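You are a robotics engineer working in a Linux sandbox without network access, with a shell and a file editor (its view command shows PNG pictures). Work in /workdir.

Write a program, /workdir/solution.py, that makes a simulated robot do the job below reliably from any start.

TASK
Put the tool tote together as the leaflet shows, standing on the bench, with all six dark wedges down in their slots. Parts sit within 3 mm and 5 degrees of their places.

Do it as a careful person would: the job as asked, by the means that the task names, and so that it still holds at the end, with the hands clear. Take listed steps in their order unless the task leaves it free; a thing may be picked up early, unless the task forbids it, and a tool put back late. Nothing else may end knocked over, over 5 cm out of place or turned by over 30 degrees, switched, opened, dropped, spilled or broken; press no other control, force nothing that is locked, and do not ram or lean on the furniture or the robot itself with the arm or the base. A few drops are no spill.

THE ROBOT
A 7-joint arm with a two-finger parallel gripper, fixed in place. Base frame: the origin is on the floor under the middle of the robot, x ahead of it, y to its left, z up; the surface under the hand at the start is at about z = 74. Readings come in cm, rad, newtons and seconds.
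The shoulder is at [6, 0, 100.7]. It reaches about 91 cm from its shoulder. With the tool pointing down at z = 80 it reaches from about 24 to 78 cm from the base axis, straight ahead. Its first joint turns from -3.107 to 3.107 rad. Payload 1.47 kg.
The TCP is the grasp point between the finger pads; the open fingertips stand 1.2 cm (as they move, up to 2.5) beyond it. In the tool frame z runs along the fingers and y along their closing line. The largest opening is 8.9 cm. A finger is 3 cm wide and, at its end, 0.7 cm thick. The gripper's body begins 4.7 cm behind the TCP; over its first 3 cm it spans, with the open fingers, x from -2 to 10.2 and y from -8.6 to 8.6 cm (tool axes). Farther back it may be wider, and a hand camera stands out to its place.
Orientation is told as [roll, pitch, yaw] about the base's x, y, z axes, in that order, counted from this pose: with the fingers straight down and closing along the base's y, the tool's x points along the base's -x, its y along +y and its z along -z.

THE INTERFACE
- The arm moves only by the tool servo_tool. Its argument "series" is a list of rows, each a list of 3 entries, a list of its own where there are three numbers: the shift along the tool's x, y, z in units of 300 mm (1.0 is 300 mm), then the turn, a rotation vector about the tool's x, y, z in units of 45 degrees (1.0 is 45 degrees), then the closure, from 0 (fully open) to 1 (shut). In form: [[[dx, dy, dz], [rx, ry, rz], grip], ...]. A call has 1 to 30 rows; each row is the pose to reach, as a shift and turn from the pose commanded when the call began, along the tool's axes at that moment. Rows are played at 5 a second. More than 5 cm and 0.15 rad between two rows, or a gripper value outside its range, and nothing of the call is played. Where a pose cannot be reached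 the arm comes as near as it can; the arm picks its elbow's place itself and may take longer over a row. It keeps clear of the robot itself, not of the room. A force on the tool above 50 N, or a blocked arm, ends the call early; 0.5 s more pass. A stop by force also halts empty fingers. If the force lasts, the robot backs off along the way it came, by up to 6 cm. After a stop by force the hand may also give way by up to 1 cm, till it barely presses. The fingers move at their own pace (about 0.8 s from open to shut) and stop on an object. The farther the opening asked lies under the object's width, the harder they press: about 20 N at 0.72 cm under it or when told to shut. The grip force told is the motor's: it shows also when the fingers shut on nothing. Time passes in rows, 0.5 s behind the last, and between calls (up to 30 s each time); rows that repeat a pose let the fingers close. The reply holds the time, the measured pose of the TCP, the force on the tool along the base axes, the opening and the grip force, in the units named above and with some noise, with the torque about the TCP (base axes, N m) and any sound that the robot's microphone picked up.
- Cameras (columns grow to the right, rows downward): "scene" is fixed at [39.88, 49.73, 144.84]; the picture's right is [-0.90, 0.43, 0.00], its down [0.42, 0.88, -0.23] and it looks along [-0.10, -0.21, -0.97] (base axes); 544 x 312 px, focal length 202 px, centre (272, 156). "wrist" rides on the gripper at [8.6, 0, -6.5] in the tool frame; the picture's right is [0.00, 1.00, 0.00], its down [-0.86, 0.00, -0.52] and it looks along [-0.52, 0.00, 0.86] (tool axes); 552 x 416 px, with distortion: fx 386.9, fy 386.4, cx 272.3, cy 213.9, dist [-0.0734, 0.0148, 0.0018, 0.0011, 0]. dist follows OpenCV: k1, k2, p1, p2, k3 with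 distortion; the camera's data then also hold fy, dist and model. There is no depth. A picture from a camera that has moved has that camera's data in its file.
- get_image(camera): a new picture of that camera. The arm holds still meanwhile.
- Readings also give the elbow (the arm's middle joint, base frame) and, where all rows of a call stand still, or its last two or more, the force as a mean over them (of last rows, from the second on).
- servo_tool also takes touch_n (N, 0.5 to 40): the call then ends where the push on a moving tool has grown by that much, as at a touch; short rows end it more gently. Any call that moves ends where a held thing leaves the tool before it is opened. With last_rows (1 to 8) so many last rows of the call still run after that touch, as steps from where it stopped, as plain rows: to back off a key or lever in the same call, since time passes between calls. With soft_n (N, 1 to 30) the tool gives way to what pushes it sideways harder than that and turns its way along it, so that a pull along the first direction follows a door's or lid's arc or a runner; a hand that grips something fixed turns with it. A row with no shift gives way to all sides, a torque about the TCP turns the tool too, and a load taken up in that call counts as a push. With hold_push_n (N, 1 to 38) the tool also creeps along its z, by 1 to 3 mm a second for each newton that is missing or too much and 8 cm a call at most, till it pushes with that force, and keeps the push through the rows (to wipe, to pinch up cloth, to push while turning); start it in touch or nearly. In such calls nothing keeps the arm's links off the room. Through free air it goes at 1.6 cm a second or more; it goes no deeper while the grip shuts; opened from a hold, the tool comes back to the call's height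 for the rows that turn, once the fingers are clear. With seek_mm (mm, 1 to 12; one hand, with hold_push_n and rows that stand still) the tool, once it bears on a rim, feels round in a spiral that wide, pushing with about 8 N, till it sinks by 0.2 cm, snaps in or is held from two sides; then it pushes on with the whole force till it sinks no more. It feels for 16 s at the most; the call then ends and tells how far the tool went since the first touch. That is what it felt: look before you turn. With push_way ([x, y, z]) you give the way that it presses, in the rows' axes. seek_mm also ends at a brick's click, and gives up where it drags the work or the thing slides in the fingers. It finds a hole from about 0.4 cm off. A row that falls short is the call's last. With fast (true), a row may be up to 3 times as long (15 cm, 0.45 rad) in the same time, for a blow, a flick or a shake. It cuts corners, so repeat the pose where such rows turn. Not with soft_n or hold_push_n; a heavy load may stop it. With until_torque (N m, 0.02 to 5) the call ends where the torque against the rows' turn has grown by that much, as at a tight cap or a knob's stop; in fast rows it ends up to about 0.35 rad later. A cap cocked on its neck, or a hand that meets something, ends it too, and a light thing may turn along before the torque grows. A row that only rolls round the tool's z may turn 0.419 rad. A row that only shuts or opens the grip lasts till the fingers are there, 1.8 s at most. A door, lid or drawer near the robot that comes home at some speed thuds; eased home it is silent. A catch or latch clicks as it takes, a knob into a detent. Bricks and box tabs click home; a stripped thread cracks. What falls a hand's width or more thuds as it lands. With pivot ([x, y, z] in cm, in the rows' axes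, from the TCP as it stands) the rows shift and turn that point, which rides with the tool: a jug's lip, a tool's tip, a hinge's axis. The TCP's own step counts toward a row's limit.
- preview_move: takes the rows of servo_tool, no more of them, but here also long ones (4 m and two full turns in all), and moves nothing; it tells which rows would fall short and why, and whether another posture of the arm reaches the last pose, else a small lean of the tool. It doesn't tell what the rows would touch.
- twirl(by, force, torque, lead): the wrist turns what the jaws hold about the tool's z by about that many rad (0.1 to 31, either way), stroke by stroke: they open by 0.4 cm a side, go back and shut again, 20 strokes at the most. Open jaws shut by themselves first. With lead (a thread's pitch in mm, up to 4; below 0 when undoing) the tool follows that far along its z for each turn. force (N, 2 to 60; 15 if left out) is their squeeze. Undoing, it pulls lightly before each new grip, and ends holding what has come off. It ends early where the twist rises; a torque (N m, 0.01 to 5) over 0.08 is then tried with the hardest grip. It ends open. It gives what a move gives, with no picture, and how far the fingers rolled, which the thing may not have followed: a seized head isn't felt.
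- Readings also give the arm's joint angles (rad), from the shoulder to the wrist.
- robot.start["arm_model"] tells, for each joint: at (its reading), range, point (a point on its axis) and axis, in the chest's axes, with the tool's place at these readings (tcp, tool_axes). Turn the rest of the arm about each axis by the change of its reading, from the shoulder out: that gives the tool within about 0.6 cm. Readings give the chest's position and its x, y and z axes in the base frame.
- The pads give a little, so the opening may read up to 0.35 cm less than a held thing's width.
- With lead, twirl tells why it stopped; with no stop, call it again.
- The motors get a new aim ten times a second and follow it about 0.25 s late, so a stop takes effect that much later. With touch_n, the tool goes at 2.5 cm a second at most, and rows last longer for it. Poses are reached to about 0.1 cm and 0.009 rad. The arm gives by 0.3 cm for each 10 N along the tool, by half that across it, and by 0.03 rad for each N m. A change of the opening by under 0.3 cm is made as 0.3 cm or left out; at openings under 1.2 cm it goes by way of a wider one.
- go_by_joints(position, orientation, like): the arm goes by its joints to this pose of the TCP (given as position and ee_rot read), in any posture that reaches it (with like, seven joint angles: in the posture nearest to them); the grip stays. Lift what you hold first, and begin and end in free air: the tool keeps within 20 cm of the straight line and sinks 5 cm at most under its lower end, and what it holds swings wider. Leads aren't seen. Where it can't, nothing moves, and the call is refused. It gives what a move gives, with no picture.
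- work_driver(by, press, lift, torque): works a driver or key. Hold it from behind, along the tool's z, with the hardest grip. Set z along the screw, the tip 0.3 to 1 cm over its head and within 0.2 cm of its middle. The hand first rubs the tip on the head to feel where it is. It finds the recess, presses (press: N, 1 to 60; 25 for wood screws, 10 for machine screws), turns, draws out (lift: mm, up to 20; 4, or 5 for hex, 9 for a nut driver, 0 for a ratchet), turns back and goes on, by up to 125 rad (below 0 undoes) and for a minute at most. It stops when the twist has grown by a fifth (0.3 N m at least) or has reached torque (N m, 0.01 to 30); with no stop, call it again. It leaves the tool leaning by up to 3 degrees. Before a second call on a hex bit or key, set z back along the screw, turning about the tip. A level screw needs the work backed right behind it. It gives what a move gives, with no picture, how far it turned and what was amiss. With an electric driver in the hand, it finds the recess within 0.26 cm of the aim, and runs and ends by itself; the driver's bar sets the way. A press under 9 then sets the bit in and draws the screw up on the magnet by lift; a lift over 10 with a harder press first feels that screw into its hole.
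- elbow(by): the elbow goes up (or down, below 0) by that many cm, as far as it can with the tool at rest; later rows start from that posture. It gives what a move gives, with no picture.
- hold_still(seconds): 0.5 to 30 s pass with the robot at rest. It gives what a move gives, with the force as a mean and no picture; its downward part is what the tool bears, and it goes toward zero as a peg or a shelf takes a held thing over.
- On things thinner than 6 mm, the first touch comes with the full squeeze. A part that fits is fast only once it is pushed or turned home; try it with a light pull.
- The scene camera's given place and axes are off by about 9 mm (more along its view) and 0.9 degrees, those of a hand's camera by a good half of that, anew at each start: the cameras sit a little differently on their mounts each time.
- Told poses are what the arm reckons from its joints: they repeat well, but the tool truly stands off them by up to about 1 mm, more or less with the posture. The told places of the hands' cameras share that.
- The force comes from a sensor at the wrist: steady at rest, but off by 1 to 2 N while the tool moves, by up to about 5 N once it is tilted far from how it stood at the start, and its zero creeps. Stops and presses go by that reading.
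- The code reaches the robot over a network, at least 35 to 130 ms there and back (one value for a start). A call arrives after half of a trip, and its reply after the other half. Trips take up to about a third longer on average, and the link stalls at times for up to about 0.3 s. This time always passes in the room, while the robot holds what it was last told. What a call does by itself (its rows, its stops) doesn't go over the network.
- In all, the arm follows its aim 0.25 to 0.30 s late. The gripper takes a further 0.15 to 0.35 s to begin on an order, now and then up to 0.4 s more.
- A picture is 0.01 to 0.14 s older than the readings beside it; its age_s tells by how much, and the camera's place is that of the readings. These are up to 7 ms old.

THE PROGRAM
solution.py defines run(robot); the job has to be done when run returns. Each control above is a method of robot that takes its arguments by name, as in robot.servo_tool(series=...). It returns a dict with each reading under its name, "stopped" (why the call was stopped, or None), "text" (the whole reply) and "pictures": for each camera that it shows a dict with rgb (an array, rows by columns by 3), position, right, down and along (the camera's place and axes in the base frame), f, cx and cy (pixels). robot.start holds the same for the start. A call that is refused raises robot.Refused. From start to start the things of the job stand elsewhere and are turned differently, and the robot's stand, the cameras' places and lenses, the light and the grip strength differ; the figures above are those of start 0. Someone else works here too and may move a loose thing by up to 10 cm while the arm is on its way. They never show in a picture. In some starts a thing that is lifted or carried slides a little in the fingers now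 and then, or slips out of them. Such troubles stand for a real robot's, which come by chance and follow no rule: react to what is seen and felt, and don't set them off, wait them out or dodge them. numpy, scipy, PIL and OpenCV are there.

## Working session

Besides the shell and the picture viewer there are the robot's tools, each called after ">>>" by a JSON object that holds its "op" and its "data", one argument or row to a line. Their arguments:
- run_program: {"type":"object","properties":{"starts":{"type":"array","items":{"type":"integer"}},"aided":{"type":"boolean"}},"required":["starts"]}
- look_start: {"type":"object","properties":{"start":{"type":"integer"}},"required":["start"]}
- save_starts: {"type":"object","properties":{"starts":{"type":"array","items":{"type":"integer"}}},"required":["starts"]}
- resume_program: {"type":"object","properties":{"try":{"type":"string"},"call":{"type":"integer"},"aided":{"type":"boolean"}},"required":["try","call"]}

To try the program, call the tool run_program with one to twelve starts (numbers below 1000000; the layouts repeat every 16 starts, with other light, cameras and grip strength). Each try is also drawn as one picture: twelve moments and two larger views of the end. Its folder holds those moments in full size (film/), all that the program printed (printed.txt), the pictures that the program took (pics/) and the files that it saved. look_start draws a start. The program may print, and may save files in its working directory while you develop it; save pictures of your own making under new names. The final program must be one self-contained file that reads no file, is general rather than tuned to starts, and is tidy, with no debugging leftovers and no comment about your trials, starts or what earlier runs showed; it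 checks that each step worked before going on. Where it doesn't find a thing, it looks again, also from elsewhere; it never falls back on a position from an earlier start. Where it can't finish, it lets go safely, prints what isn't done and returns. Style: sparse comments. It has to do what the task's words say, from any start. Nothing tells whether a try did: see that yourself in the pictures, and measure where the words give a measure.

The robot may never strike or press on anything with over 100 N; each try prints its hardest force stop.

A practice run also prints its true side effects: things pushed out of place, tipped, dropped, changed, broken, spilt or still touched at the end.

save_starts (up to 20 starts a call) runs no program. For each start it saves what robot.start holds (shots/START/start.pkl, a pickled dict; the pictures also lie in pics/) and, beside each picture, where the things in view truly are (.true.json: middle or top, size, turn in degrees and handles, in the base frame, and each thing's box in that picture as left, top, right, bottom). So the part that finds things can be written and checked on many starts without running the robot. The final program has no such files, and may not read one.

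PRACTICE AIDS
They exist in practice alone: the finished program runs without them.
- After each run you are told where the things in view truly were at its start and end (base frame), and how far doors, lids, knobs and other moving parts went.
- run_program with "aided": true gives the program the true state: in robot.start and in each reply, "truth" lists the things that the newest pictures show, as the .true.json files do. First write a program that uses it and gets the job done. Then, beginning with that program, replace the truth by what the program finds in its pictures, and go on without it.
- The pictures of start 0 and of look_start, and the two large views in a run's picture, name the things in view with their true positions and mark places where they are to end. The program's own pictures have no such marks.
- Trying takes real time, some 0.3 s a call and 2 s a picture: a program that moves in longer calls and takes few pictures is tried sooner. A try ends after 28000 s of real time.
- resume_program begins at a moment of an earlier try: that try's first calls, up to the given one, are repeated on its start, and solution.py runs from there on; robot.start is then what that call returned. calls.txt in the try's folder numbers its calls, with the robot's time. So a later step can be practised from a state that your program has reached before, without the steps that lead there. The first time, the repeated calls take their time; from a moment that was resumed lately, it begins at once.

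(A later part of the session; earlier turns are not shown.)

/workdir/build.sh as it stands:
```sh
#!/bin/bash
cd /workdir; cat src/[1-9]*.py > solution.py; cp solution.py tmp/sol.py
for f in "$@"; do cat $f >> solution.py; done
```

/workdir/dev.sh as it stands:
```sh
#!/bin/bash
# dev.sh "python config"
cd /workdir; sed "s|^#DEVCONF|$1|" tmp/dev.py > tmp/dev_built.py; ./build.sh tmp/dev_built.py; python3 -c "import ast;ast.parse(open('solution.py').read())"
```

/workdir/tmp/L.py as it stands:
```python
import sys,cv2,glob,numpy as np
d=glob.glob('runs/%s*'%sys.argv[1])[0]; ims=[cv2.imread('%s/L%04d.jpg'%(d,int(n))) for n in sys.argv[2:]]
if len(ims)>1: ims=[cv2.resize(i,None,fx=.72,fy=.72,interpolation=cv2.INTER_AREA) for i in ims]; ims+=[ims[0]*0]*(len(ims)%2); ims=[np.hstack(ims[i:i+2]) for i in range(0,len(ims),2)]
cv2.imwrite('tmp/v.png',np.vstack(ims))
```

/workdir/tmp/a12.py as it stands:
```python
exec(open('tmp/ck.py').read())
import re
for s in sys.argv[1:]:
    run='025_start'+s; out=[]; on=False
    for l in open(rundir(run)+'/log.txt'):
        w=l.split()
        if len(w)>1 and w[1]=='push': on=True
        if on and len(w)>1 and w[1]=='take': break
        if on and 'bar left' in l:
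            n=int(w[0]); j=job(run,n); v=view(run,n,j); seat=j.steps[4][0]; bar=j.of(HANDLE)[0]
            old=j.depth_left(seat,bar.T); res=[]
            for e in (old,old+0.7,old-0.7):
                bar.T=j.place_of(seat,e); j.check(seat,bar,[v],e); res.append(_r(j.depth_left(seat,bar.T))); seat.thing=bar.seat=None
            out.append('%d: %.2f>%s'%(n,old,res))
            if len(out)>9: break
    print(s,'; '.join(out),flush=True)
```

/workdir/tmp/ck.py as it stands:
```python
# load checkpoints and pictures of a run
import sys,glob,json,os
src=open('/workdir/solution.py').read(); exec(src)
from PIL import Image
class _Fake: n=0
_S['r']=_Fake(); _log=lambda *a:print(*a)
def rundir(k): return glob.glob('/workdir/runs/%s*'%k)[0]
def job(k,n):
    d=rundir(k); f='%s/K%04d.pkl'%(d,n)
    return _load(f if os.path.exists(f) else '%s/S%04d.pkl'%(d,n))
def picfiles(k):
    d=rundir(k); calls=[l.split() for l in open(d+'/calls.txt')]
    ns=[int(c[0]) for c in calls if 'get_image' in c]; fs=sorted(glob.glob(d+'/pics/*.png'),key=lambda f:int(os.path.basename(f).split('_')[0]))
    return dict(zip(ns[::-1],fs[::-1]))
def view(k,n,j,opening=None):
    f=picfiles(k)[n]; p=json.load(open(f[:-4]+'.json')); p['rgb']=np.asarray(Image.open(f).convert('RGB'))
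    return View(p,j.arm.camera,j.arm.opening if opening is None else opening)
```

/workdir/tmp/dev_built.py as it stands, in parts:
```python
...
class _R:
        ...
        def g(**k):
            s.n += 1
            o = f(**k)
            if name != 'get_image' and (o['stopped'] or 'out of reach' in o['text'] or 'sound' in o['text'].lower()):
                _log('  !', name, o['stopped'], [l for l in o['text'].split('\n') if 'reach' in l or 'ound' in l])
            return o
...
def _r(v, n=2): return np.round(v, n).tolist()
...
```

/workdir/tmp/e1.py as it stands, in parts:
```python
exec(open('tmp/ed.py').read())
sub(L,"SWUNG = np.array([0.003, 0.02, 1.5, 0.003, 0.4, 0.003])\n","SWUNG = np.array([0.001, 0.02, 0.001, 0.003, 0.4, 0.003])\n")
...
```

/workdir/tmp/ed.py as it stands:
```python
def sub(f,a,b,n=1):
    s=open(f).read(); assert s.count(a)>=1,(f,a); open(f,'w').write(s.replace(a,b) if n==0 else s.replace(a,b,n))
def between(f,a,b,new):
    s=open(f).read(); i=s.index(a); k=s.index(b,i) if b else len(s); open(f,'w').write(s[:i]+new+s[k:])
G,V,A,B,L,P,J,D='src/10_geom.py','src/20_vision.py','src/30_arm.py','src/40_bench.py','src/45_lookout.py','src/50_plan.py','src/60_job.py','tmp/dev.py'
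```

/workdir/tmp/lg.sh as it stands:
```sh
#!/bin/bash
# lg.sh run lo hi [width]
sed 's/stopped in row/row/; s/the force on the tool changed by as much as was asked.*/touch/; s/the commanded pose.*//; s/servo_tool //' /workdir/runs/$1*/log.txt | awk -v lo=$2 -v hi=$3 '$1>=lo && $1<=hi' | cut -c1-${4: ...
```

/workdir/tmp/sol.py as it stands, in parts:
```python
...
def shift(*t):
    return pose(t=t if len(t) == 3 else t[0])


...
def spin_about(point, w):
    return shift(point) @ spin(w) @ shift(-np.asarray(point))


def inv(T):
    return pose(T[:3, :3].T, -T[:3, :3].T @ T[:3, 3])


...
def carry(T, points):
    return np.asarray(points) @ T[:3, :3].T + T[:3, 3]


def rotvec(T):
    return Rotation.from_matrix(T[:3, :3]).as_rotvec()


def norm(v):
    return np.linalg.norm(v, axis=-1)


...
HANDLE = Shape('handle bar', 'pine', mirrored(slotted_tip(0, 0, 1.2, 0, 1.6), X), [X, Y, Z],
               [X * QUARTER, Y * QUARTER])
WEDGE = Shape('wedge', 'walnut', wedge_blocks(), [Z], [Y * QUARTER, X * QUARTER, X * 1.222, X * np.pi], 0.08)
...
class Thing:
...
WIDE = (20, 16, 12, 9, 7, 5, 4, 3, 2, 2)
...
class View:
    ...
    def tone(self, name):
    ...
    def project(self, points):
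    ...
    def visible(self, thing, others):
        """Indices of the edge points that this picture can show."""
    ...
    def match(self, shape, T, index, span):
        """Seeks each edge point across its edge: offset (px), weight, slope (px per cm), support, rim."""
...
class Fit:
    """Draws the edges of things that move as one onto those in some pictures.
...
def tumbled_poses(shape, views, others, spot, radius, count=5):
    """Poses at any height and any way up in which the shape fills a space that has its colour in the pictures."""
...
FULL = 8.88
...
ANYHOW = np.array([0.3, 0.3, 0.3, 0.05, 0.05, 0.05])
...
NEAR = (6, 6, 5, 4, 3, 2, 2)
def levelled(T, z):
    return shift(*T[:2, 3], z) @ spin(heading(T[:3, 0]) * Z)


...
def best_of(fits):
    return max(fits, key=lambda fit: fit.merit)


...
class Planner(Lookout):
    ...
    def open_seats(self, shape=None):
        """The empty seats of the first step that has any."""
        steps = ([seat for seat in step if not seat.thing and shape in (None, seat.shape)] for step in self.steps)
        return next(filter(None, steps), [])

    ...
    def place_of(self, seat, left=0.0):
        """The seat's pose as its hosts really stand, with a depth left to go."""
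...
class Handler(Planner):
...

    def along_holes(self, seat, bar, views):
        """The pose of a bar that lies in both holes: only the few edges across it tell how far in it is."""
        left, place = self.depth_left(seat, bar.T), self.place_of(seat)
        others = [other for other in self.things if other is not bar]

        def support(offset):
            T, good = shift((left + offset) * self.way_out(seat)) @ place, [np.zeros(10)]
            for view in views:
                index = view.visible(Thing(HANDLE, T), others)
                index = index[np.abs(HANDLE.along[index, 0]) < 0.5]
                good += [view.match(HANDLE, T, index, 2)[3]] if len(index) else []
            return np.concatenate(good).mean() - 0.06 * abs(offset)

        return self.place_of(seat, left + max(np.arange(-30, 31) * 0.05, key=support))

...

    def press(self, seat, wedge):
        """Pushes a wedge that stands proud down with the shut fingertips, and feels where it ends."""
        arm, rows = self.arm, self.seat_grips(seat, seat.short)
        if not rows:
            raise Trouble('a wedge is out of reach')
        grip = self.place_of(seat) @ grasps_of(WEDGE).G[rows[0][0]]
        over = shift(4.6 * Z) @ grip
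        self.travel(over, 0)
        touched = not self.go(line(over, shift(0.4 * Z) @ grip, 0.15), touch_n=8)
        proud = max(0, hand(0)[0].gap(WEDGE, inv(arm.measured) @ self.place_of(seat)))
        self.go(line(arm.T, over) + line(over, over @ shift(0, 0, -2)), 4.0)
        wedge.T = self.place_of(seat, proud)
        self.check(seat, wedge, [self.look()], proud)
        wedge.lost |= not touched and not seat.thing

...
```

```bash
cd /workdir && export OMP_NUM_THREADS=1 && ./build.sh && (timeout 550 python3 tmp/t10.py 0 1 2 3 4 5 6 7 > tmp/o1.txt 2>&1 & timeout 550 python3 tmp/t10.py 8 9 10 11 12 13 14 15 > tmp/o2.txt 2>&1; wait); cat tmp/o1.txt tmp/o2.txt; ./dev.sh "MAX_TROUBLE=7"
```

```text
0 35 MOVE div t0.0>0.0; MOVE han t0.0>0.0; end; end t0.3; wed; wed; wed; wed; sid; sid; div; div; han 20.8; han 4.6; han 3.0; push t0.0; wed; wed
1 17 MOVE end t0.3>0.3; MOVE wed t0.1>0.1; MOVE wed t0.0>0.0; MOVE wed t0.1>0.1; end; MOVE han t0.0>0.0; end; wed; wed; wed; wed; sid; sid; div; MOVE div t0.3>0.3; div; han 20.8; han 4.6; han 3.0; push t0.0; wed; wed
2 22 SLIDE [0. 0.] 0.20; MOVE han t0.0>0.0; end; MOVE wed t0.0>0.0; end; wed; wed; wed; wed; sid; MOVE sid t0.3>0.3; sid; div; MOVE div t0.0>0.0; div; han 20.8; han 7.3; han 4.6; han 3.0; push t0.0; wed; wed
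3 13 MOVE div t0.0>0.0; MOVE han t0.2>0.0; end; MOVE wed t0.0>0.0; MOVE wed t0.0>0.0; end; wed; wed; wed; wed; sid; sid; div; div; han 20.8; han 4.6; han 3.0; push t0.0; wed; wed
4 16 SLIDE [ 1.5 -1.5] 0.00; MOVE han t0.0>0.0; MOVE wed t0.0>0.0; MOVE wed t0.0>0.0; MOVE wed t0.0>0.0; end; end; wed; wed; wed; wed; sid; sid; div; div; han 20.8; han 4.6; han 3.0; push t0.0; wed; wed
5 11 MOVE han t0.0>0.0; MOVE wed t0.0>0.0; MOVE wed t0.0>0.0; MOVE wed t0.0>0.0; end; MOVE wed t0.0>0.0; end; wed; wed; wed; wed; sid; sid; div; div; han 20.8; han 4.6; han 3.0; push t0.0; wed; wed
6 17 MOVE div t0.0>0.0; MOVE han t0.0>0.0; MOVE wed t0.3>0.3; MOVE wed t0.0>0.0; end; MOVE wed t0.0>0.0; end; wed; wed; wed; wed; sid; sid; div; MOVE div t0.3>0.3; div; han 20.8; han 4.6; han 3.0; push t0.0; wed; wed
7 16 MOVE sid t0.0>0.0; MOVE div t0.0>0.0; MOVE wed t0.0>0.0; MOVE wed t0.0>0.0; end; end t0.3; wed; wed; wed; wed; sid; MOVE sid t0.3>0.3; sid; div; div; han 20.8; han 4.6; han 3.0; push t0.0; wed; wed
8 30 MOVE end t0.0>0.0; SLIDE [0. 0.] 0.30; MOVE han t0.0>0.0; end; end t0.3; wed; wed; wed; wed; sid; sid; div; div; han 20.8; han 7.3; han 4.6; han 3.0; push t0.0; wed; wed
9 16 SLIDE [0. 0.] -0.20; MOVE han t0.0>0.0; end; MOVE div t0.3>0.3; end; wed; wed; wed; wed; sid; sid; div; div; han 20.8; han 4.6; han 3.0; push t0.0; wed; wed
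10 17 MOVE han t0.0>0.0; MOVE wed t0.0>0.0; end; end; wed; wed; wed; wed; sid; MOVE sid t0.3>0.3; sid; div; MOVE div t0.5>0.3; div; han 20.8; han 4.6; han 3.0; push t0.0; wed; wed
11 14 MOVE han t0.0>0.0; MOVE wed t0.0>0.0; end; end; wed; wed; wed; wed; sid; sid; div; MOVE div t0.3>0.3; div; han 20.8; han 4.6; han 3.0; push t0.0; wed; wed
12 10 MOVE han t0.0>0.0; end; end; wed; wed; wed; wed; sid; sid; div; div; han 20.8; han 4.6; han 3.0; push t0.0; wed; wed
13 13 MOVE han t0.0>0.0; MOVE wed t0.0>0.0; MOVE wed t0.0>0.0; MOVE wed t0.1>0.1; end; end; wed; wed; wed; wed; sid; sid; div; MOVE div t0.3>0.3; div; han 20.8; han 4.6; han 3.0; push t0.0; wed; wed
14 14 MOVE han t0.0>0.0; MOVE wed t0.5>0.3; MOVE wed t0.0>0.0; MOVE wed t0.0>0.0; end; end; wed; wed; wed; wed; sid; sid; div; div; han 20.8; han 4.6; han 3.0; push t0.0; wed; wed
15 14 MOVE han t0.0>0.0; MOVE wed t0.0>0.0; end; end; wed; wed; wed; wed; sid; sid; MOVE div t0.5>0.3; div; MOVE div t0.3>0.3; div; han 20.8; han 4.6; han 3.0; push t0.0; wed; wed
```

```bash
cd /workdir && export OMP_NUM_THREADS=1 && bash tmp/lg.sh 025_start210 744 830 175 | grep -v "opening\|route"; python3 tmp/L.py 025_start210 743 754
```

```text
 744 == next wedge done 11 clock 1402.6 cpu 189
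 744 take wedge [25.2, 64.6, 76.0] G [1.2, 0.0, 4.35] tilt 0.0 w 2.4 goal 0.7
 747 look  tote 0.75/15 [46.28, 48.05, 73.93] [-0.0, -0.0] 
 750 look held 0.74/52 d[-0.1, -0.01, -0.01] r[0.001, -0.001, 0.0] tote 0.00/0 [46.28, 48.05, 73.93] [0.0, 0.0] 
 753 look held 0.73/59 d[-0.12, -0.02, -0.01] r[0.002, -0.002, -0.0] left 4.28 miss [[16.4, -0.1, 0.0]] rot [-0.002, -0.001, -0.004] tote 0.82/269 [46.26, 48.03, 73.93] [-0.0,
 753 align 2.2 0
 755 look held 0.53/60 d[-0.09, 0.0, -0.02] r[0.001, 0.001, -0.0] left 2.50 miss [[1.1, -0.4, 0.0]] rot [-0.002, -0.005, -0.009] tote 0.80/314 [46.26, 48.04, 73.94] [-0.0, -0.
 757 look held 0.56/52 d[-0.1, 0.01, -0.02] r[0.001, 0.001, -0.001] left 2.46 miss [[-0.4, 0.3, 0.0]] rot [0.002, 0.002, 0.003] tote 0.80/320 [46.24, 48.02, 73.93] [-0.0, -0.0
 764   creep False steps 6 of 0.66 F [-0.3, -0.3, -0.2, 0.8, 2.1, 3.6, 4.8]
 765 look held 0.55/45 d[-0.1, 0.01, -0.02] r[0.001, 0.0, -0.0] left 2.20 miss [[-0.3, -0.0, 0.0]] rot [0.001, 0.003, 0.002] tote 0.81/323 [46.24, 48.03, 73.94] [-0.0, -0.0] 
 765 withdraw
 766 align 2.2 1
 768 look held 0.53/53 d[-0.1, -0.0, -0.02] r[0.001, 0.0, -0.0] left 2.48 miss [[0.6, -0.2, 0.0]] rot [-0.003, 0.0, -0.004] tote 0.80/317 [46.26, 48.05, 73.94] [-0.0, -0.0] 
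 775   creep False steps 6 of 0.68 F [-0.2, -0.2, -0.1, 0.2, 1.9, 3.6, 4.9]
 776 look held 0.51/52 d[-0.1, 0.01, -0.02] r[0.0, -0.0, -0.001] left 2.20 miss [[0.4, -0.6, 0.0]] rot [-0.005, 0.001, -0.005] tote 0.82/322 [46.27, 48.02, 73.95] [0.0, 0.0] 
 776 withdraw
 777 align 2.2 2
 779 look held 0.61/60 d[-0.1, 0.01, -0.02] r[0.0, 0.001, -0.001] left 2.50 miss [[1.8, 0.1, 0.0]] rot [-0.003, -0.002, -0.005] tote 0.81/316 [46.26, 48.03, 73.93] [0.0, 0.0] 
 786   creep False steps 6 of 0.7 F [-0.1, -0.1, -0.2, 0.2, 1.9, 3.8, 5.0]
 787 look held 0.54/52 d[-0.1, 0.01, -0.02] r[0.0, 0.0, -0.0] left 2.20 miss [[1.8, -0.1, 0.0]] rot [-0.004, -0.0, -0.006] tote 0.82/319 [46.28, 48.04, 73.94] [-0.0, -0.0] 
 787 withdraw
 788 align 2.2 3
 790 look held 0.55/60 d[-0.1, 0.01, -0.02] r[0.0, 0.002, -0.0] left 2.49 miss [[-0.8, -0.0, 0.0]] rot [-0.001, -0.005, -0.009] tote 0.81/333 [46.25, 48.02, 73.95] [-0.001, -0
 797   creep False steps 6 of 0.69 F [-0.2, -0.1, -0.2, 0.2, 1.8, 3.6, 5.2]
 798 look held 0.61/60 d[-0.1, 0.02, -0.02] r[-0.0, 0.001, -0.001] left 2.19 miss [[-0.5, -0.5, 0.0]] rot [-0.002, -0.003, -0.009] tote 0.80/337 [46.26, 48.03, 73.94] [-0.0, -
 798 withdraw
 799 align 2.2 4
 801 look held 0.59/59 d[-0.11, 0.0, -0.02] r[0.0, 0.0, -0.0] left 2.46 miss [[0.3, 1.3, 0.0]] rot [-0.003, -0.002, -0.002] tote 0.81/335 [46.26, 48.05, 73.94] [-0.001, -0.0] 
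 808   creep False steps 6 of 0.66 F [-0.0, -0.1, -0.1, 0.3, 2.0, 3.9, 5.2]
 809 look held 0.57/52 d[-0.1, 0.02, -0.02] r[-0.0, 0.0, -0.001] left 2.19 miss [[0.2, 0.9, 0.0]] rot [-0.004, -0.001, -0.002] tote 0.81/334 [46.28, 48.02, 73.94] [0.0, 0.0] 
 809 withdraw
 810 align 2.2 5
 812 look held 0.53/60 d[-0.1, 0.01, -0.02] r[-0.0, 0.001, -0.0] left 2.51 miss [[0.6, -1.7, 0.0]] rot [0.001, -0.003, -0.005] tote 0.80/318 [46.27, 48.04, 73.93] [-0.0, 0.0] 
 820   creep False steps 7 of 0.71 F [0.1, 0.1, 0.1, 0.2, 2.0, 3.8, 4.5, 6.1]
 821 look held 0.56/52 d[-0.1, 0.02, -0.02] r[-0.0, 0.0, -0.001] left 2.19 miss [[0.6, -2.0, 0.0]] rot [-0.002, -0.0, -0.006] tote 0.80/290 [46.29, 48.04, 73.93] [0.0, -0.0] 
 821 withdraw
 822 align 2.2 6
 824 look held 0.54/59 d[-0.11, -0.0, -0.02] r[0.001, -0.0, -0.0] left 2.49 miss [[3.0, -0.2, 0.0]] rot [-0.001, -0.001, -0.009] tote 0.80/297 [46.3, 48.06, 73.94] [-0.0, -0.0[ WARN:0@0.027] global loadsave.cpp:275 findDecoder imread_('runs/025_start210/L0754.jpg'): can't open/read file: check file path/integrity
Traceback (most recent call last):
  File "/workdir/tmp/L.py", line 3, in <module>
    if len(ims)>1: ims=[cv2.resize(i,None,fx=.72,fy=.72,interpolation=cv2.INTER_AREA) for i in ims]; ims+=[ims[0]*0]*(len(ims)%2); ims=[np.hstack(ims[i:i+2]) for i in range(0,len(ims),2)]
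                        ~~~~~~~~~~^^^^^^^^^^^^^^^^^^^^^^^^^^^^^^^^^^^^^^^^^^^^^^^^^^^
cv2.error: OpenCV(4.12.0) /io/opencv/modules/imgproc/src/resize.cpp:4208: error: (-215:Assertion failed) !ssize.empty() in function 'resize'
```

View /workdir/tmp/v.png

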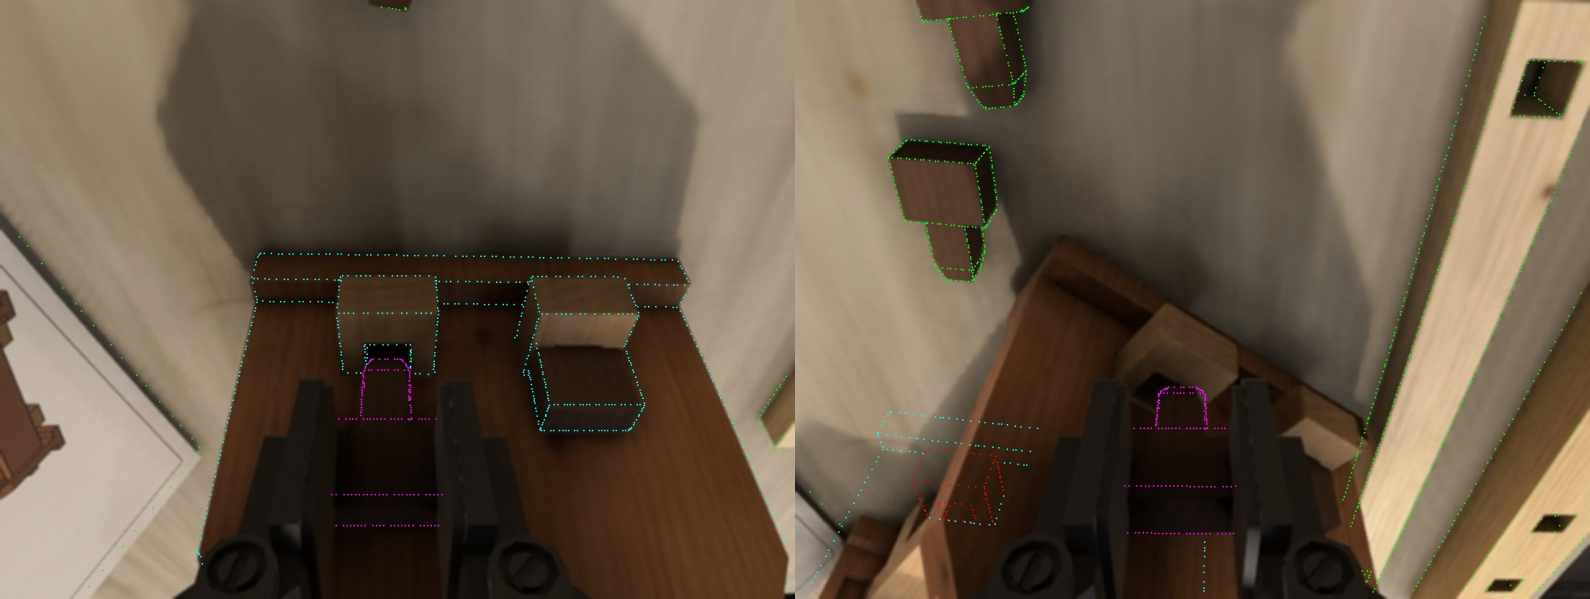

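```bash
cd /workdir && export OMP_NUM_THREADS=1 && python3 - <<'E'
exec(open('tmp/ed.py').read())
between(J,"    def along_holes(self, seat, bar, views):","    def press(self, seat, wedge):",'''    def along_holes(self, seat, left, views, others):
        """The pose of a bar in both holes with about this depth left: only the few edges across it tell how much."""
        def support(depth):
            T, good = self.place_of(seat, depth), [np.zeros(10)]
            for view in views:
                index = view.visible(Thing(HANDLE, T), others)
                index = index[np.abs(HANDLE.along[index, 0]) < 0.5]
                good += [view.match(HANDLE, T, index, 2)[3]] if len(index) else []
            return np.concatenate(good).mean() - 0.06 * abs(depth - left)

        return self.place_of(seat, max(left + np.arange(-50, 51) * 0.04, key=support))

    def check(self, seat, thing, views, left=0.0):
        """Takes the thing to have this much depth left, unless the pictures show otherwise; seats it if it is home."""
        others = [other for other in self.things if other is not thing]
        if seat.shape is HANDLE and abs(left) < seat.gates[1] - 0.2:
            thing.T = self.along_holes(seat, left, views, others)
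            fit = Fit([thing], views, others, ANYHOW / 10, spans=NEAR)
        else:
            fit, *rivals = (Fit([Thing(thing.shape, T)], views, others, ANYHOW / 10, spans=NEAR) for T in (
                self.place_of(seat, left), thing.T,
                *(self.place_of(seat, depth) for depth in np.arange(0, min(seat.gates[-1], 4.5) + 0.3, 0.4))))
            rival = best_of(rivals + [Fit([thing], views, others, ANYHOW, spans=WIDE)])
            fit = rival if rival.merit > 1.35 * fit.merit + 3 else fit
            thing.T = fit.T
        thing.lost, seat.thing, thing.seat = fit.score < 0.27, None, None
        place, middle = self.place_of(seat), seat.shape.middle
        off = inv(place) @ thing.T
        if (not thing.lost and norm(rotvec(off)) < 0.08
                and norm(carry(off, middle) - middle) < (0.15 if seat.shape is HANDLE else 0.25)):
            thing.T, seat.thing, thing.seat = place @ levelled(off, 0), thing, seat

''')
sub('tmp/a12.py',"import re","import re\n_log=lambda *a:0")
E
./dev.sh "MAX_TROUBLE=7"; (python3 tmp/a12.py 210 211 213 217 > tmp/o1.txt & python3 tmp/a12.py 218 219 220 221 > tmp/o2.txt; wait); cat tmp/o1.txt tmp/o2.txt | sed 's/, /,/g'
```

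```text
210 722: 2.98>[2.98,2.96,2.96]; 725: -0.32>[-0.24,-0.22,-0.22]; 726: -0.32>[-0.24,-0.22,-0.22]; 731: 0.14>[0.22,0.2,0.2]; 734: -0.03>[-0.67,-0.65,-0.65]; 735: -0.03>[-0.67,-0.65,-0.65]; 739: 0.49>[-0.67,-0.69,-0.69]; 742: -0.00>[-0.68,-0.66,-0.66]; 743: -0.00>[-0.68,-0.66,-0.66]
211 810: 2.96>[3.0,3.02,2.98]; 813: -0.29>[-0.21,-0.23,-0.23]; 814: -0.31>[-0.23,-0.25,-0.25]; 819: 0.19>[0.19,0.17,0.17]; 822: -0.20>[-0.68,-0.66,-0.66]; 823: -0.20>[-0.64,-0.66,-0.66]; 828: 0.54>[0.62,0.64,0.64]; 831: 0.42>[0.46,0.48,0.48]; 834: -0.03>[0.01,0.03,0.03]; 835: -0.04>[0.04,0.02,0.02]
213 670: 2.93>[2.65,2.63,2.63]; 673: -0.33>[-0.25,-0.23,-0.23]; 674: -0.33>[-0.25,-0.23,-0.23]; 679: 0.13>[0.17,0.15,0.15]; 682: -0.61>[-0.57,-0.55,-0.55]; 683: -0.61>[-0.57,-0.55,-0.55]; 688: 0.45>[0.49,0.47,0.47]; 691: -0.22>[-0.66,-0.68,-0.68]; 692: -0.22>[-0.66,-0.64,-0.64]; 700: 0.21>[0.61,0.59,0.59]
217 802: 2.81>[2.89,2.91,2.87]; 805: -0.32>[-0.28,-0.3,-0.3]; 806: -0.33>[-0.29,-0.27,-0.27]; 812: 0.18>[0.22,0.24,0.24]; 815: -0.70>[-0.62,-0.64,-0.64]; 816: -0.71>[-0.63,-0.65,-0.65]; 822: 0.54>[0.62,0.6,0.6]; 825: -0.74>[-0.7,-0.68,-0.68]; 826: -0.74>[-0.7,-0.68,-0.68]; 832: 0.62>[0.66,0.64,0.64]
218 899: 2.96>[2.92,2.9,2.9]; 902: 0.35>[-0.25,-0.27,-0.27]; 905: -0.67>[-0.63,-0.65,-0.65]; 906: -0.68>[-0.64,-0.66,-0.66]; 912: 0.71>[0.59,0.57,0.57]; 915: 0.04>[-0.08,-0.1,-1.34]; 916: 0.06>[-0.06,-0.08,-0.08]
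219 658: 2.87>[2.87,2.89,2.89]; 661: 0.45>[-0.19,-0.17,-0.17]; 664: 0.01>[-0.63,-0.65,-0.65]; 665: 0.02>[-0.62,-0.64,-0.64]; 670: 0.56>[0.64,0.62,0.62]; 673: -0.03>[-0.59,-0.57,-0.57]; 674: -0.03>[-0.59,-0.57,-0.57]
220 584: 3.01>[3.05,3.03,3.03]; 587: -0.31>[-0.23,-0.25,-0.25]; 588: -0.31>[-0.23,-0.25,-0.25]; 593: 0.31>[0.19,0.21,0.21]; 596: 0.01>[-0.63,-0.61,-0.61]; 597: 0.00>[-0.64,-0.62,-0.62]; 602: 0.57>[0.61,0.63,0.63]; 605: -0.29>[-0.61,-0.59,-0.59]; 606: -0.30>[-0.62,-0.6,-0.6]; 611: 0.72>[0.6,0.58,0.58]
221 698: 2.98>[2.98,3.0,3.0]; 701: -0.38>[-0.3,-0.28,-0.28]; 702: -0.38>[-0.3,-0.28,-0.28]; 707: 0.27>[0.27,0.29,0.29]; 710: -0.63>[-0.59,-0.57,-0.57]; 711: -0.64>[-0.56,-0.58,-0.58]; 716: 0.54>[0.54,0.56,0.56]; 719: -0.11>[-0.63,-0.61,-0.61]; 720: -0.13>[-0.61,-0.63,-0.63]; 725: 0.21>[0.61,0.63,0.63]
```

```bash
cd /workdir && export OMP_NUM_THREADS=1 && bash tmp/lg.sh 025_start215 340 700 210 | grep -v "opening\|route" | tail -62; ls runs/025_start215/film | head -20
```

```text
 354 look held 0.45/73 d[0.63, -0.01, -0.66] r[0.0, -0.055, -0.0] left 2.21 miss [[-1.6, -1.3, 0.0]] rot [0.001, 0.002, 0.009] tote 0.53/182 [49.4, 42.43, 73.99]  
 356 look held 0.47/73 d[0.62, -0.01, -0.66] r[0.0, -0.055, -0.0] left 2.27 miss [[-1.9, -1.1, 0.0]] rot [-0.001, 0.0, 0.001] tote 0.55/181 [49.27, 42.55, 73.96]  
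 358 look held 0.47/73 d[0.63, -0.01, -0.66] r[0.001, -0.055, -0.0] left 2.20 miss [[-1.9, -0.7, 0.0]] rot [0.0, 0.001, 0.015] tote 0.51/181 [49.2, 42.76, 73.99]  
 360 look held 0.62/50 d[0.63, -0.01, -0.66] r[0.001, -0.054, -0.0] left 2.30 miss [[0.5, 0.7, 0.0]] rot [-0.001, 0.004, 0.001] tote 0.20/182 [49.2, 42.76, 73.93]  
 366   creep True steps 5 of 0.5 F [0.4, 0.7, 0.2, 0.7, 1.1, 0.6]
 367 look held 0.52/62 d[0.64, 0.01, -0.65] r[-0.001, -0.055, 0.0] left 1.74 miss [[-1.2, -0.5, 0.0]] rot [-0.0, 0.002, 0.01] tote 0.48/169 [49.15, 42.9, 73.97]  
 368   ! row 3: touch
 372   creep False steps 2 of 1.3 F [0.3, 2.1, 4.1]
 375 look  tote 0.87/184 [48.92, 43.01, 73.95]  ['wedge']
 375 check True False [0.0, -0.0, 0.0] [0.0, 0.0, -0.0]
 375 == next wedge done 5 clock 746.5 cpu 135
 375 take wedge [49.8, 15.7, 76.0] G [1.66, 0.0, 4.77] tilt 0.26 w 2.4 goal 0.7
 378 look  tote 0.00/0 [48.92, 43.01, 73.93]  
 381 look held 0.82/66 d[-0.13, -0.01, -0.11] r[0.0, 0.001, -0.0] tote 0.00/0 [48.92, 43.01, 73.93]  
 385 look held 0.77/73 d[-0.02, -0.01, -0.23] r[0.001, 0.006, 0.0] left 2.84 miss [[-14.5, 0.3, 0.0]] rot [0.001, 0.006, -0.002] tote 0.90/169 [48.91, 42.93, 73.92]  
 385 align 2.2 0
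 387 look held 0.51/48 d[0.01, 0.01, -0.22] r[-0.0, 0.007, 0.0] left 2.21 miss [[1.7, 0.7, 0.0]] rot [0.001, 0.004, 0.001] tote 0.89/205 [48.87, 42.96, 73.93]  
 389 look held 0.64/64 d[2.12, -0.01, -0.89] r[0.0, -0.353, -0.0] left 3.14 miss [[-4.4, -0.4, 1.4]] rot [-0.005, -0.363, -0.001] tote 0.88/202 [48.85, 42.94, 73.92]  
 391 look held 0.55/70 d[2.1, 0.01, -0.9] r[-0.0, -0.353, 0.0] left 3.26 miss [[-2.1, -4.5, 0.0]] rot [-0.016, -0.003, -0.006] tote 0.07/191 [48.85, 42.94, 73.93]  ['bottom']
 391 TROUBLE the tote has moved
 392 look held 0.49/70 d[2.09, 0.0, -0.9] r[-0.0, -0.353, -0.0] left 3.25 miss [[-2.0, -4.5, 0.0]] rot [-0.015, -0.002, -0.005] tote 0.08/191 [48.85, 42.94, 73.93]  ['bottom']
 392 set_down
 392 TROUBLE no clear way
 393   ! row 3: touch
 396 == next wedge done 5 clock 786.1 cpu 141
 396 find bottom [48.8, 42.9, 75.9]
 407   cand [(0.71, 294, [47.9, 44.1, 75.9], [0.0, -0.0, 1.0]), (0.7, 295, [47.9, 44.1, 75.9], [0.0, -0.0, 1.0]), (0.45, 317, [44.3, 48.4, 75.9], [0.0, -0.0, 1.0])] cpu 145
 410   cand [(0.74, 414, [47.9, 44.1, 75.9], [0.0, -0.0, 1.0]), (0.74, 413, [47.9, 44.1, 75.9], [0.0, -0.0, 1.0]), (0.47, 469, [44.3, 48.4, 75.9], [0.0, -0.0, 1.0])] cpu 149
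 410   found [47.9, 44.1, 75.9] up [0.0, -0.0, 1.0]
 410 check True False [-0.14, 0.01, 0.0] [-0.0, 0.0, -0.02]
 410 check True False [-0.03, -0.01, 0.0] [-0.0, -0.0, 0.001]
 410 check True False [0.01, 0.01, -0.0] [-0.0, 0.0, 0.0]
 410 check False False [0.02, -0.03, 0.4] [0.002, 0.002, -0.0]
 410 find wedge [59.1, 35.4, 81.4]
 419   cand [(0.46, 80, [58.5, 36.0, 82.3], [-0.4, -0.3, -0.9]), (0.42, 92, [58.1, 35.5, 82.1], [0.1, 0.7, 0.8]), (0.4, 106, [58.8, 35.5, 82.8], [0.1, 0.4, -0.9])] cpu 158
 422   cand [(0.44, 142, [58.8, 35.6, 81.5], [0.1, 0.1, 1.0]), (0.42, 124, [58.8, 35.9, 79.9], [0.1, 0.0, 1.0]), (0.4, 83, [58.6, 35.8, 76.0], [0.0, -0.0, 1.0])] cpu 162
 426   cand [(0.41, 146, [58.5, 36.2, 78.4], [-0.0, 0.0, 1.0]), (0.4, 161, [58.8, 36.0, 80.4], [-0.3, 0.2, 1.0]), (0.4, 158, [58.8, 36.0, 79.6], [0.1, 0.0, 1.0])] cpu 167
 430   cand [(0.41, 219, [58.9, 36.2, 80.3], [-0.1, -0.1, 1.0]), (0.41, 199, [58.6, 36.2, 79.1], [-0.0, -0.0, 1.0]), (0.4, 193, [58.6, 35.9, 80.8], [-0.3, 0.2, 0.9])] cpu 172
 440   cand [(0.5, 290, [58.7, 36.1, 80.0], [-0.3, 0.3, 0.9]), (0.47, 309, [58.9, 35.8, 79.8], [0.1, 0.0, 1.0]), (0.44, 334, [58.6, 36.2, 81.5], [-0.2, 0.2, -1.0])] cpu 181
 442   cand [(0.46, 364, [58.9, 35.8, 79.7], [0.2, -0.0, 1.0]), (0.46, 357, [58.7, 35.9, 80.7], [0.3, 0.0, 1.0]), (0.43, 365, [58.8, 36.0, 81.0], [-0.1, 0.2, -1.0])] cpu 192
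 446   cand [(0.5, 394, [58.8, 35.9, 80.7], [0.3, 0.0, 1.0]), (0.48, 365, [58.8, 36.1, 79.9], [0.2, -0.1, 1.0]), (0.46, 386, [58.9, 35.9, 79.8], [-0.2, 0.2, 1.0])] cpu 202
 451   cand [(0.48, 383, [58.6, 35.9, 80.4], [-0.3, 0.2, 0.9]), (0.48, 411, [58.6, 35.9, 80.5], [0.2, -0.2, 1.0]), (0.47, 456, [58.7, 35.9, 80.8], [0.3, -0.0, 1.0])] cpu 213
 490   cand [(0.47, 605, [58.7, 36.0, 80.5], [0.3, 0.0, 0.9]), (0.42, 611, [58.8, 35.9, 79.7], [0.2, -0.0, 1.0]), (0.4, 513, [58.4, 36.3, 79.0], [0.0, -0.0, 1.0])] cpu 234
 494   cand [(0.47, 644, [58.7, 36.0, 80.5], [0.3, 0.0, 0.9]), (0.43, 576, [58.5, 36.2, 78.9], [-0.0, -0.0, 1.0]), (0.42, 604, [58.7, 35.9, 79.0], [0.2, -0.0, 1.0])] cpu 253
 499   cand [(0.48, 680, [58.7, 35.9, 80.5], [0.3, 0.0, 0.9]), (0.45, 616, [58.5, 36.2, 79.0], [-0.0, -0.0, 1.0]), (0.42, 692, [58.8, 35.9, 79.7], [0.2, -0.0, 1.0])] cpu 274
 503   cand [(0.49, 728, [58.7, 35.9, 80.6], [0.3, 0.0, 0.9]), (0.45, 656, [58.5, 36.2, 78.9], [-0.0, -0.0, 1.0]), (0.43, 707, [58.7, 35.8, 79.0], [0.2, -0.1, 1.0])] cpu 292
 503 TROUBLE a wedge is not to be seen
 503 == next wedge done 4 clock 1202.9 cpu 292
 503 find wedge [59.1, 35.4, 81.4]
 513   cand [(0.52, 88, [58.6, 36.1, 79.9], [-0.0, 0.0, 1.0]), (0.52, 75, [58.9, 36.0, 81.6], [0.1, -0.5, 0.8]), (0.42, 79, [58.9, 36.0, 81.7], [-0.1, 0.6, 0.8])] cpu 294
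 516   cand [(0.46, 129, [58.7, 36.0, 79.8], [0.0, 0.0, 1.0]), (0.44, 158, [58.6, 35.7, 81.9], [-0.0, 0.3, -1.0]), (0.42, 143, [58.8, 35.7, 81.0], [0.1, 0.1, 1.0])] cpu 298
 520   cand [(0.43, 178, [58.7, 35.9, 80.9], [0.2, 0.1, 1.0]), (0.42, 163, [58.8, 35.9, 79.8], [0.0, 0.0, 1.0]), (0.4, 166, [58.7, 35.9, 80.4], [-0.2, 0.2, 1.0])] cpu 303
 525   cand [(0.5, 206, [58.7, 35.9, 80.0], [0.1, 0.1, 1.0]), (0.44, 199, [58.7, 35.9, 80.6], [-0.2, 0.2, 1.0]), (0.43, 219, [58.6, 36.1, 79.5], [-0.0, -0.0, 1.0])] cpu 310
 536   cand [(0.46, 311, [58.9, 35.9, 79.7], [0.2, 0.0, 1.0]), (0.44, 295, [58.7, 36.0, 80.4], [0.3, -0.1, 1.0]), (0.42, 297, [58.7, 36.0, 80.6], [-0.3, 0.2, 0.9])] cpu 322
 538   cand [(0.47, 333, [58.7, 36.0, 80.5], [0.3, -0.1, 1.0]), (0.47, 354, [58.7, 35.9, 80.5], [-0.3, 0.1, 1.0]), (0.47, 338, [58.6, 35.9, 80.5], [-0.3, 0.2, 0.9])] cpu 335
 542   cand [(0.49, 367, [58.6, 35.9, 80.6], [-0.3, 0.2, 0.9]), (0.48, 394, [58.9, 35.8, 79.7], [0.2, 0.0, 1.0]), (0.47, 389, [58.8, 35.9, 80.7], [0.3, 0.0, 1.0])] cpu 348
 547   cand [(0.48, 441, [58.9, 35.8, 79.7], [0.2, 0.0, 1.0]), (0.47, 445, [58.7, 35.9, 80.7], [0.3, -0.0, 1.0]), (0.44, 414, [58.6, 36.0, 80.4], [-0.3, 0.1, 0.9])] cpu 363
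 586   cand [(0.44, 613, [58.7, 35.9, 80.4], [0.3, 0.0, 1.0]), (0.4, 588, [58.7, 35.9, 79.3], [0.1, -0.0, 1.0]), (0.4, 493, [58.6, 36.1, 79.2], [0.1, -0.0, 1.0])] cpu 386
 590   cand [(0.47, 656, [58.7, 35.9, 80.3], [0.3, 0.0, 1.0]), (0.4, 630, [58.8, 35.9, 79.3], [0.2, -0.0, 1.0]), (0.4, 644, [58.9, 35.9, 79.7], [0.2, -0.0, 1.0])] cpu 403
 595   cand [(0.47, 674, [58.8, 35.9, 80.2], [0.3, 0.0, 1.0]), (0.41, 607, [58.6, 36.1, 79.1], [0.0, -0.0, 1.0]), (0.4, 663, [58.7, 36.0, 79.4], [0.1, -0.0, 1.0])] cpu 420
 599   cand [(0.47, 723, [58.8, 35.9, 80.3], [0.3, 0.0, 1.0]), (0.43, 640, [58.6, 36.1, 79.2], [0.0, -0.0, 1.0]), (0.41, 741, [58.8, 35.9, 79.6], [0.2, -0.0, 1.0])] cpu 436
 599 TROUBLE a wedge is not to be seen
00_0s.png
01_39s.png
02_126s.png
03_193s.png
04_282s.png
05_392s.png
06_541s.png
07_741s.png
08_1024s.png
09_1197s.png
10_1420s.png
11_1602s.png
```

```bash
cd /workdir && export OMP_NUM_THREADS=1 && cat > tmp/a13.py <<'E'
exec(open('tmp/ck.py').read())
run='025_start215'; j=job(run,503); ns=[n for n in sorted(picfiles(run)) if 411<=n<=432]; print(ns)
ims=[]
for n in ns[:6]:
    v=view(run,n,j,FULL); u=v.project(np.array([58.7,35.9,79.5]))[0]
    im=cv2.getRectSubPix(v.image[...,::-1].astype(np.uint8),(130,130),tuple(map(float,u)))
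    ims.append(cv2.resize(np.clip(im*1.5,0,255).astype(np.uint8),None,fx=3.5,fy=3.5,interpolation=cv2.INTER_CUBIC))
cv2.imwrite('tmp/v.png',np.vstack([np.hstack(ims[:3]),np.hstack(ims[3:6])]))
for t in j.things: print(t.shape.name,_r(t.middle,1),t.lost,bool(t.seat))
E
python3 tmp/a13.py
```

```text
[412, 415, 419, 422, 426, 430]
bottom [47.9, 44.1, 75.9] False False
leaflet [60.6, 58.3, 87.1] False False
end [54.9, 35.8, 82.1] False True
end [40.9, 52.3, 82.2] False True
side [28.3, 69.9, 76.6] False False
side [74.3, 26.5, 76.6] False False
key stand [29.1, 26.4, 75.3] False False
handle bar [32.8, 31.8, 74.7] False False
divider [9.3, 50.1, 75.9] False False
divider [60.1, 17.6, 75.9] False False
wedge [59.1, 35.4, 81.4] True False
wedge [57.0, 12.1, 74.5] False False
wedge [53.8, 33.2, 77.8] False True
wedge [38.1, 51.6, 78.3] False False
wedge [42.1, 55.0, 77.9] False True
wedge [9.7, 57.6, 76.0] False False
```

View /workdir/tmp/v.png

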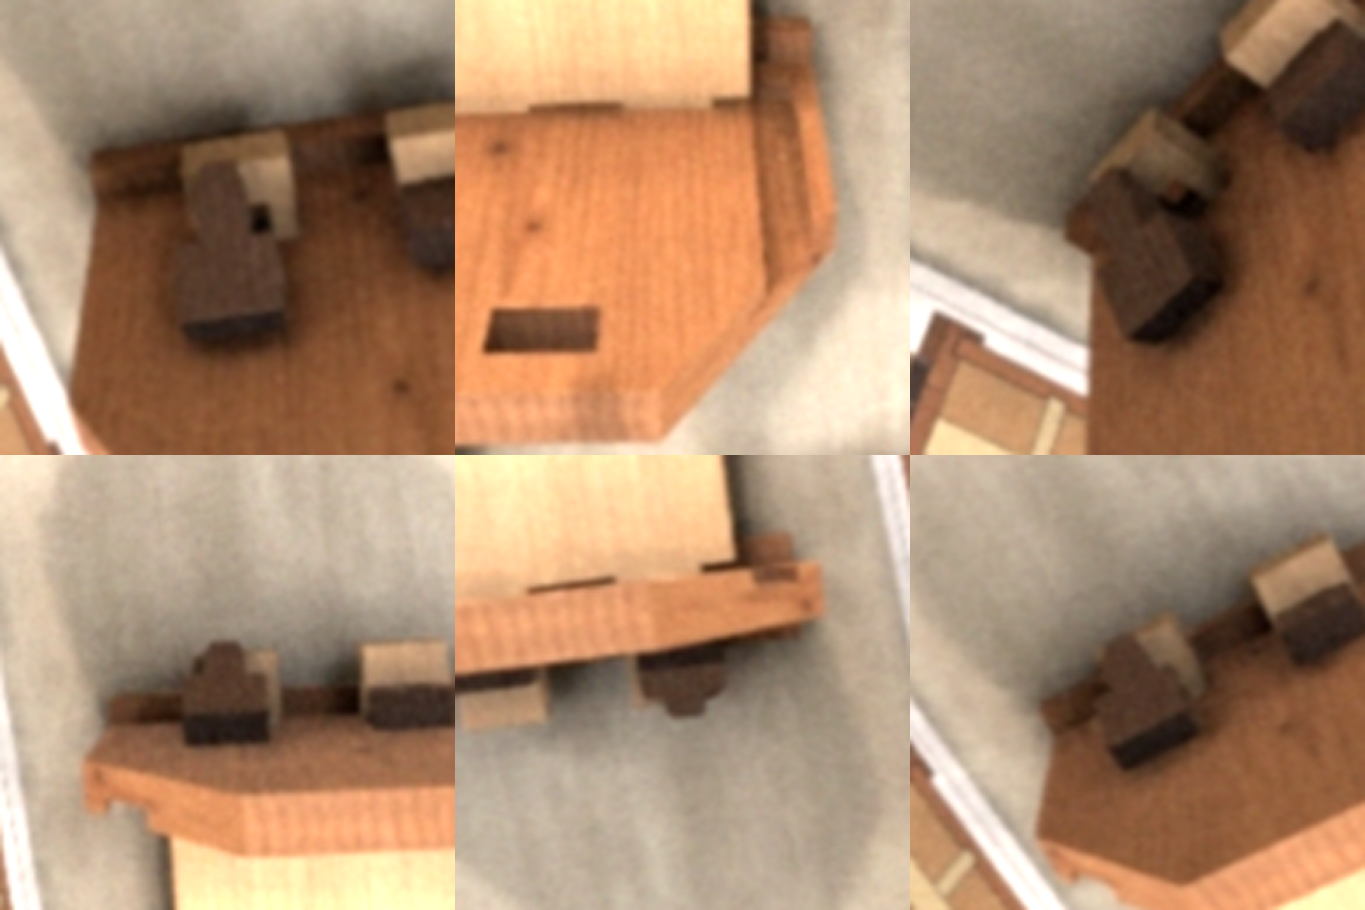

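```bash
cd /workdir && export OMP_NUM_THREADS=1 && cat > tmp/a13.py <<'E'
exec(open('tmp/ck.py').read())
run='025_start215'; j=job(run,503); ns=[412, 415, 419, 422, 426, 430]
vs=[view(run,n,j,FULL) for n in ns]
others=[t for t in j.things if not t.lost]
seat=[s for s in j.open_seats(WEDGE) if norm(j.place_of(s)[:2,3]-[58.7,35.9])<3][0]
res=[]
for dx in 0.8,1.3:
  for dy in -0.5,0,0.5:
    for a in 0.25,0.4:
      P=j.place_of(seat,2.2); o=j.bottom.T[:3,:3]@seat.aside; T=shift(dx*o+dy*np.cross(Z,o))@spin_about(P[:3,3],a*np.cross(o,Z))@P
      f=Fit([Thing(WEDGE,T)],vs,others,ANYHOW,shift(carry(T,WEDGE.middle)),WIDE); res.append(f)
f=best_of(res); print([(_r(g.score),int(g.count)) for g in res]); print(_r(carry(f.T,WEDGE.middle)),_r(f.T[:3,2]))
P=tumbled_poses(WEDGE,vs,others,np.array([59.1,35.4,j.level]),15)
print([(_r(carry(T,WEDGE.middle),1),_r(T[:3,2],1)) for T in P])
ims=[]
for v in vs[0],vs[2],vs[3]:
    u=v.project(np.array([58.7,35.9,79.5]))[0].round()
    im=cv2.getRectSubPix(v.image[...,::-1].astype(np.uint8),(101,101),tuple(map(float,u)))
    im=cv2.resize(np.clip(im*1.5,0,255).astype(np.uint8),None,fx=4,fy=4,interpolation=cv2.INTER_CUBIC)
    t=Thing(WEDGE,f.T); idx=v.visible(t,others); sup=v.match(WEDGE,f.T,idx,2)
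    for p,s,r in zip(((v.project(carry(t.T,t.shape.edges[idx]))[0]-u+50)*4+1.5).round().astype(int),sup[3],sup[4]): im[p[1]:p[1]+3,p[0]:p[0]+3]=(0,255*s,255*(1-s)) if r else (255,0,0)
    to=cv2.getRectSubPix(v.tone('walnut').astype(np.float32),(101,101),tuple(map(float,u)))
    ims.append(np.vstack([im,np.dstack([cv2.resize((to*255).astype(np.uint8),None,fx=4,fy=4)]*3)]))
cv2.imwrite('tmp/v.png',np.hstack(ims))
E
python3 tmp/a13.py
```

```text
[(0.42, 215), (0.4, 213), (0.42, 215), (0.51, 220), (0.42, 215), (0.48, 214), (0.69, 206), (0.43, 218), (0.65, 213), (0.47, 217), (0.68, 216), (0.48, 219)]
[58.63, 36.07, 80.08] [-0.26, 0.32, 0.91]
[([58.5, 36.3, 81.1], [-0.1, 0.1, -1.0]), ([58.5, 36.2, 80.4], [-0.0, 0.1, -1.0]), ([58.6, 36.3, 80.1], [-0.1, 0.2, 1.0]), ([58.4, 36.3, 80.6], [0.1, 0.2, -1.0]), ([58.2, 36.0, 80.5], [0.0, 0.1, -1.0])]
```

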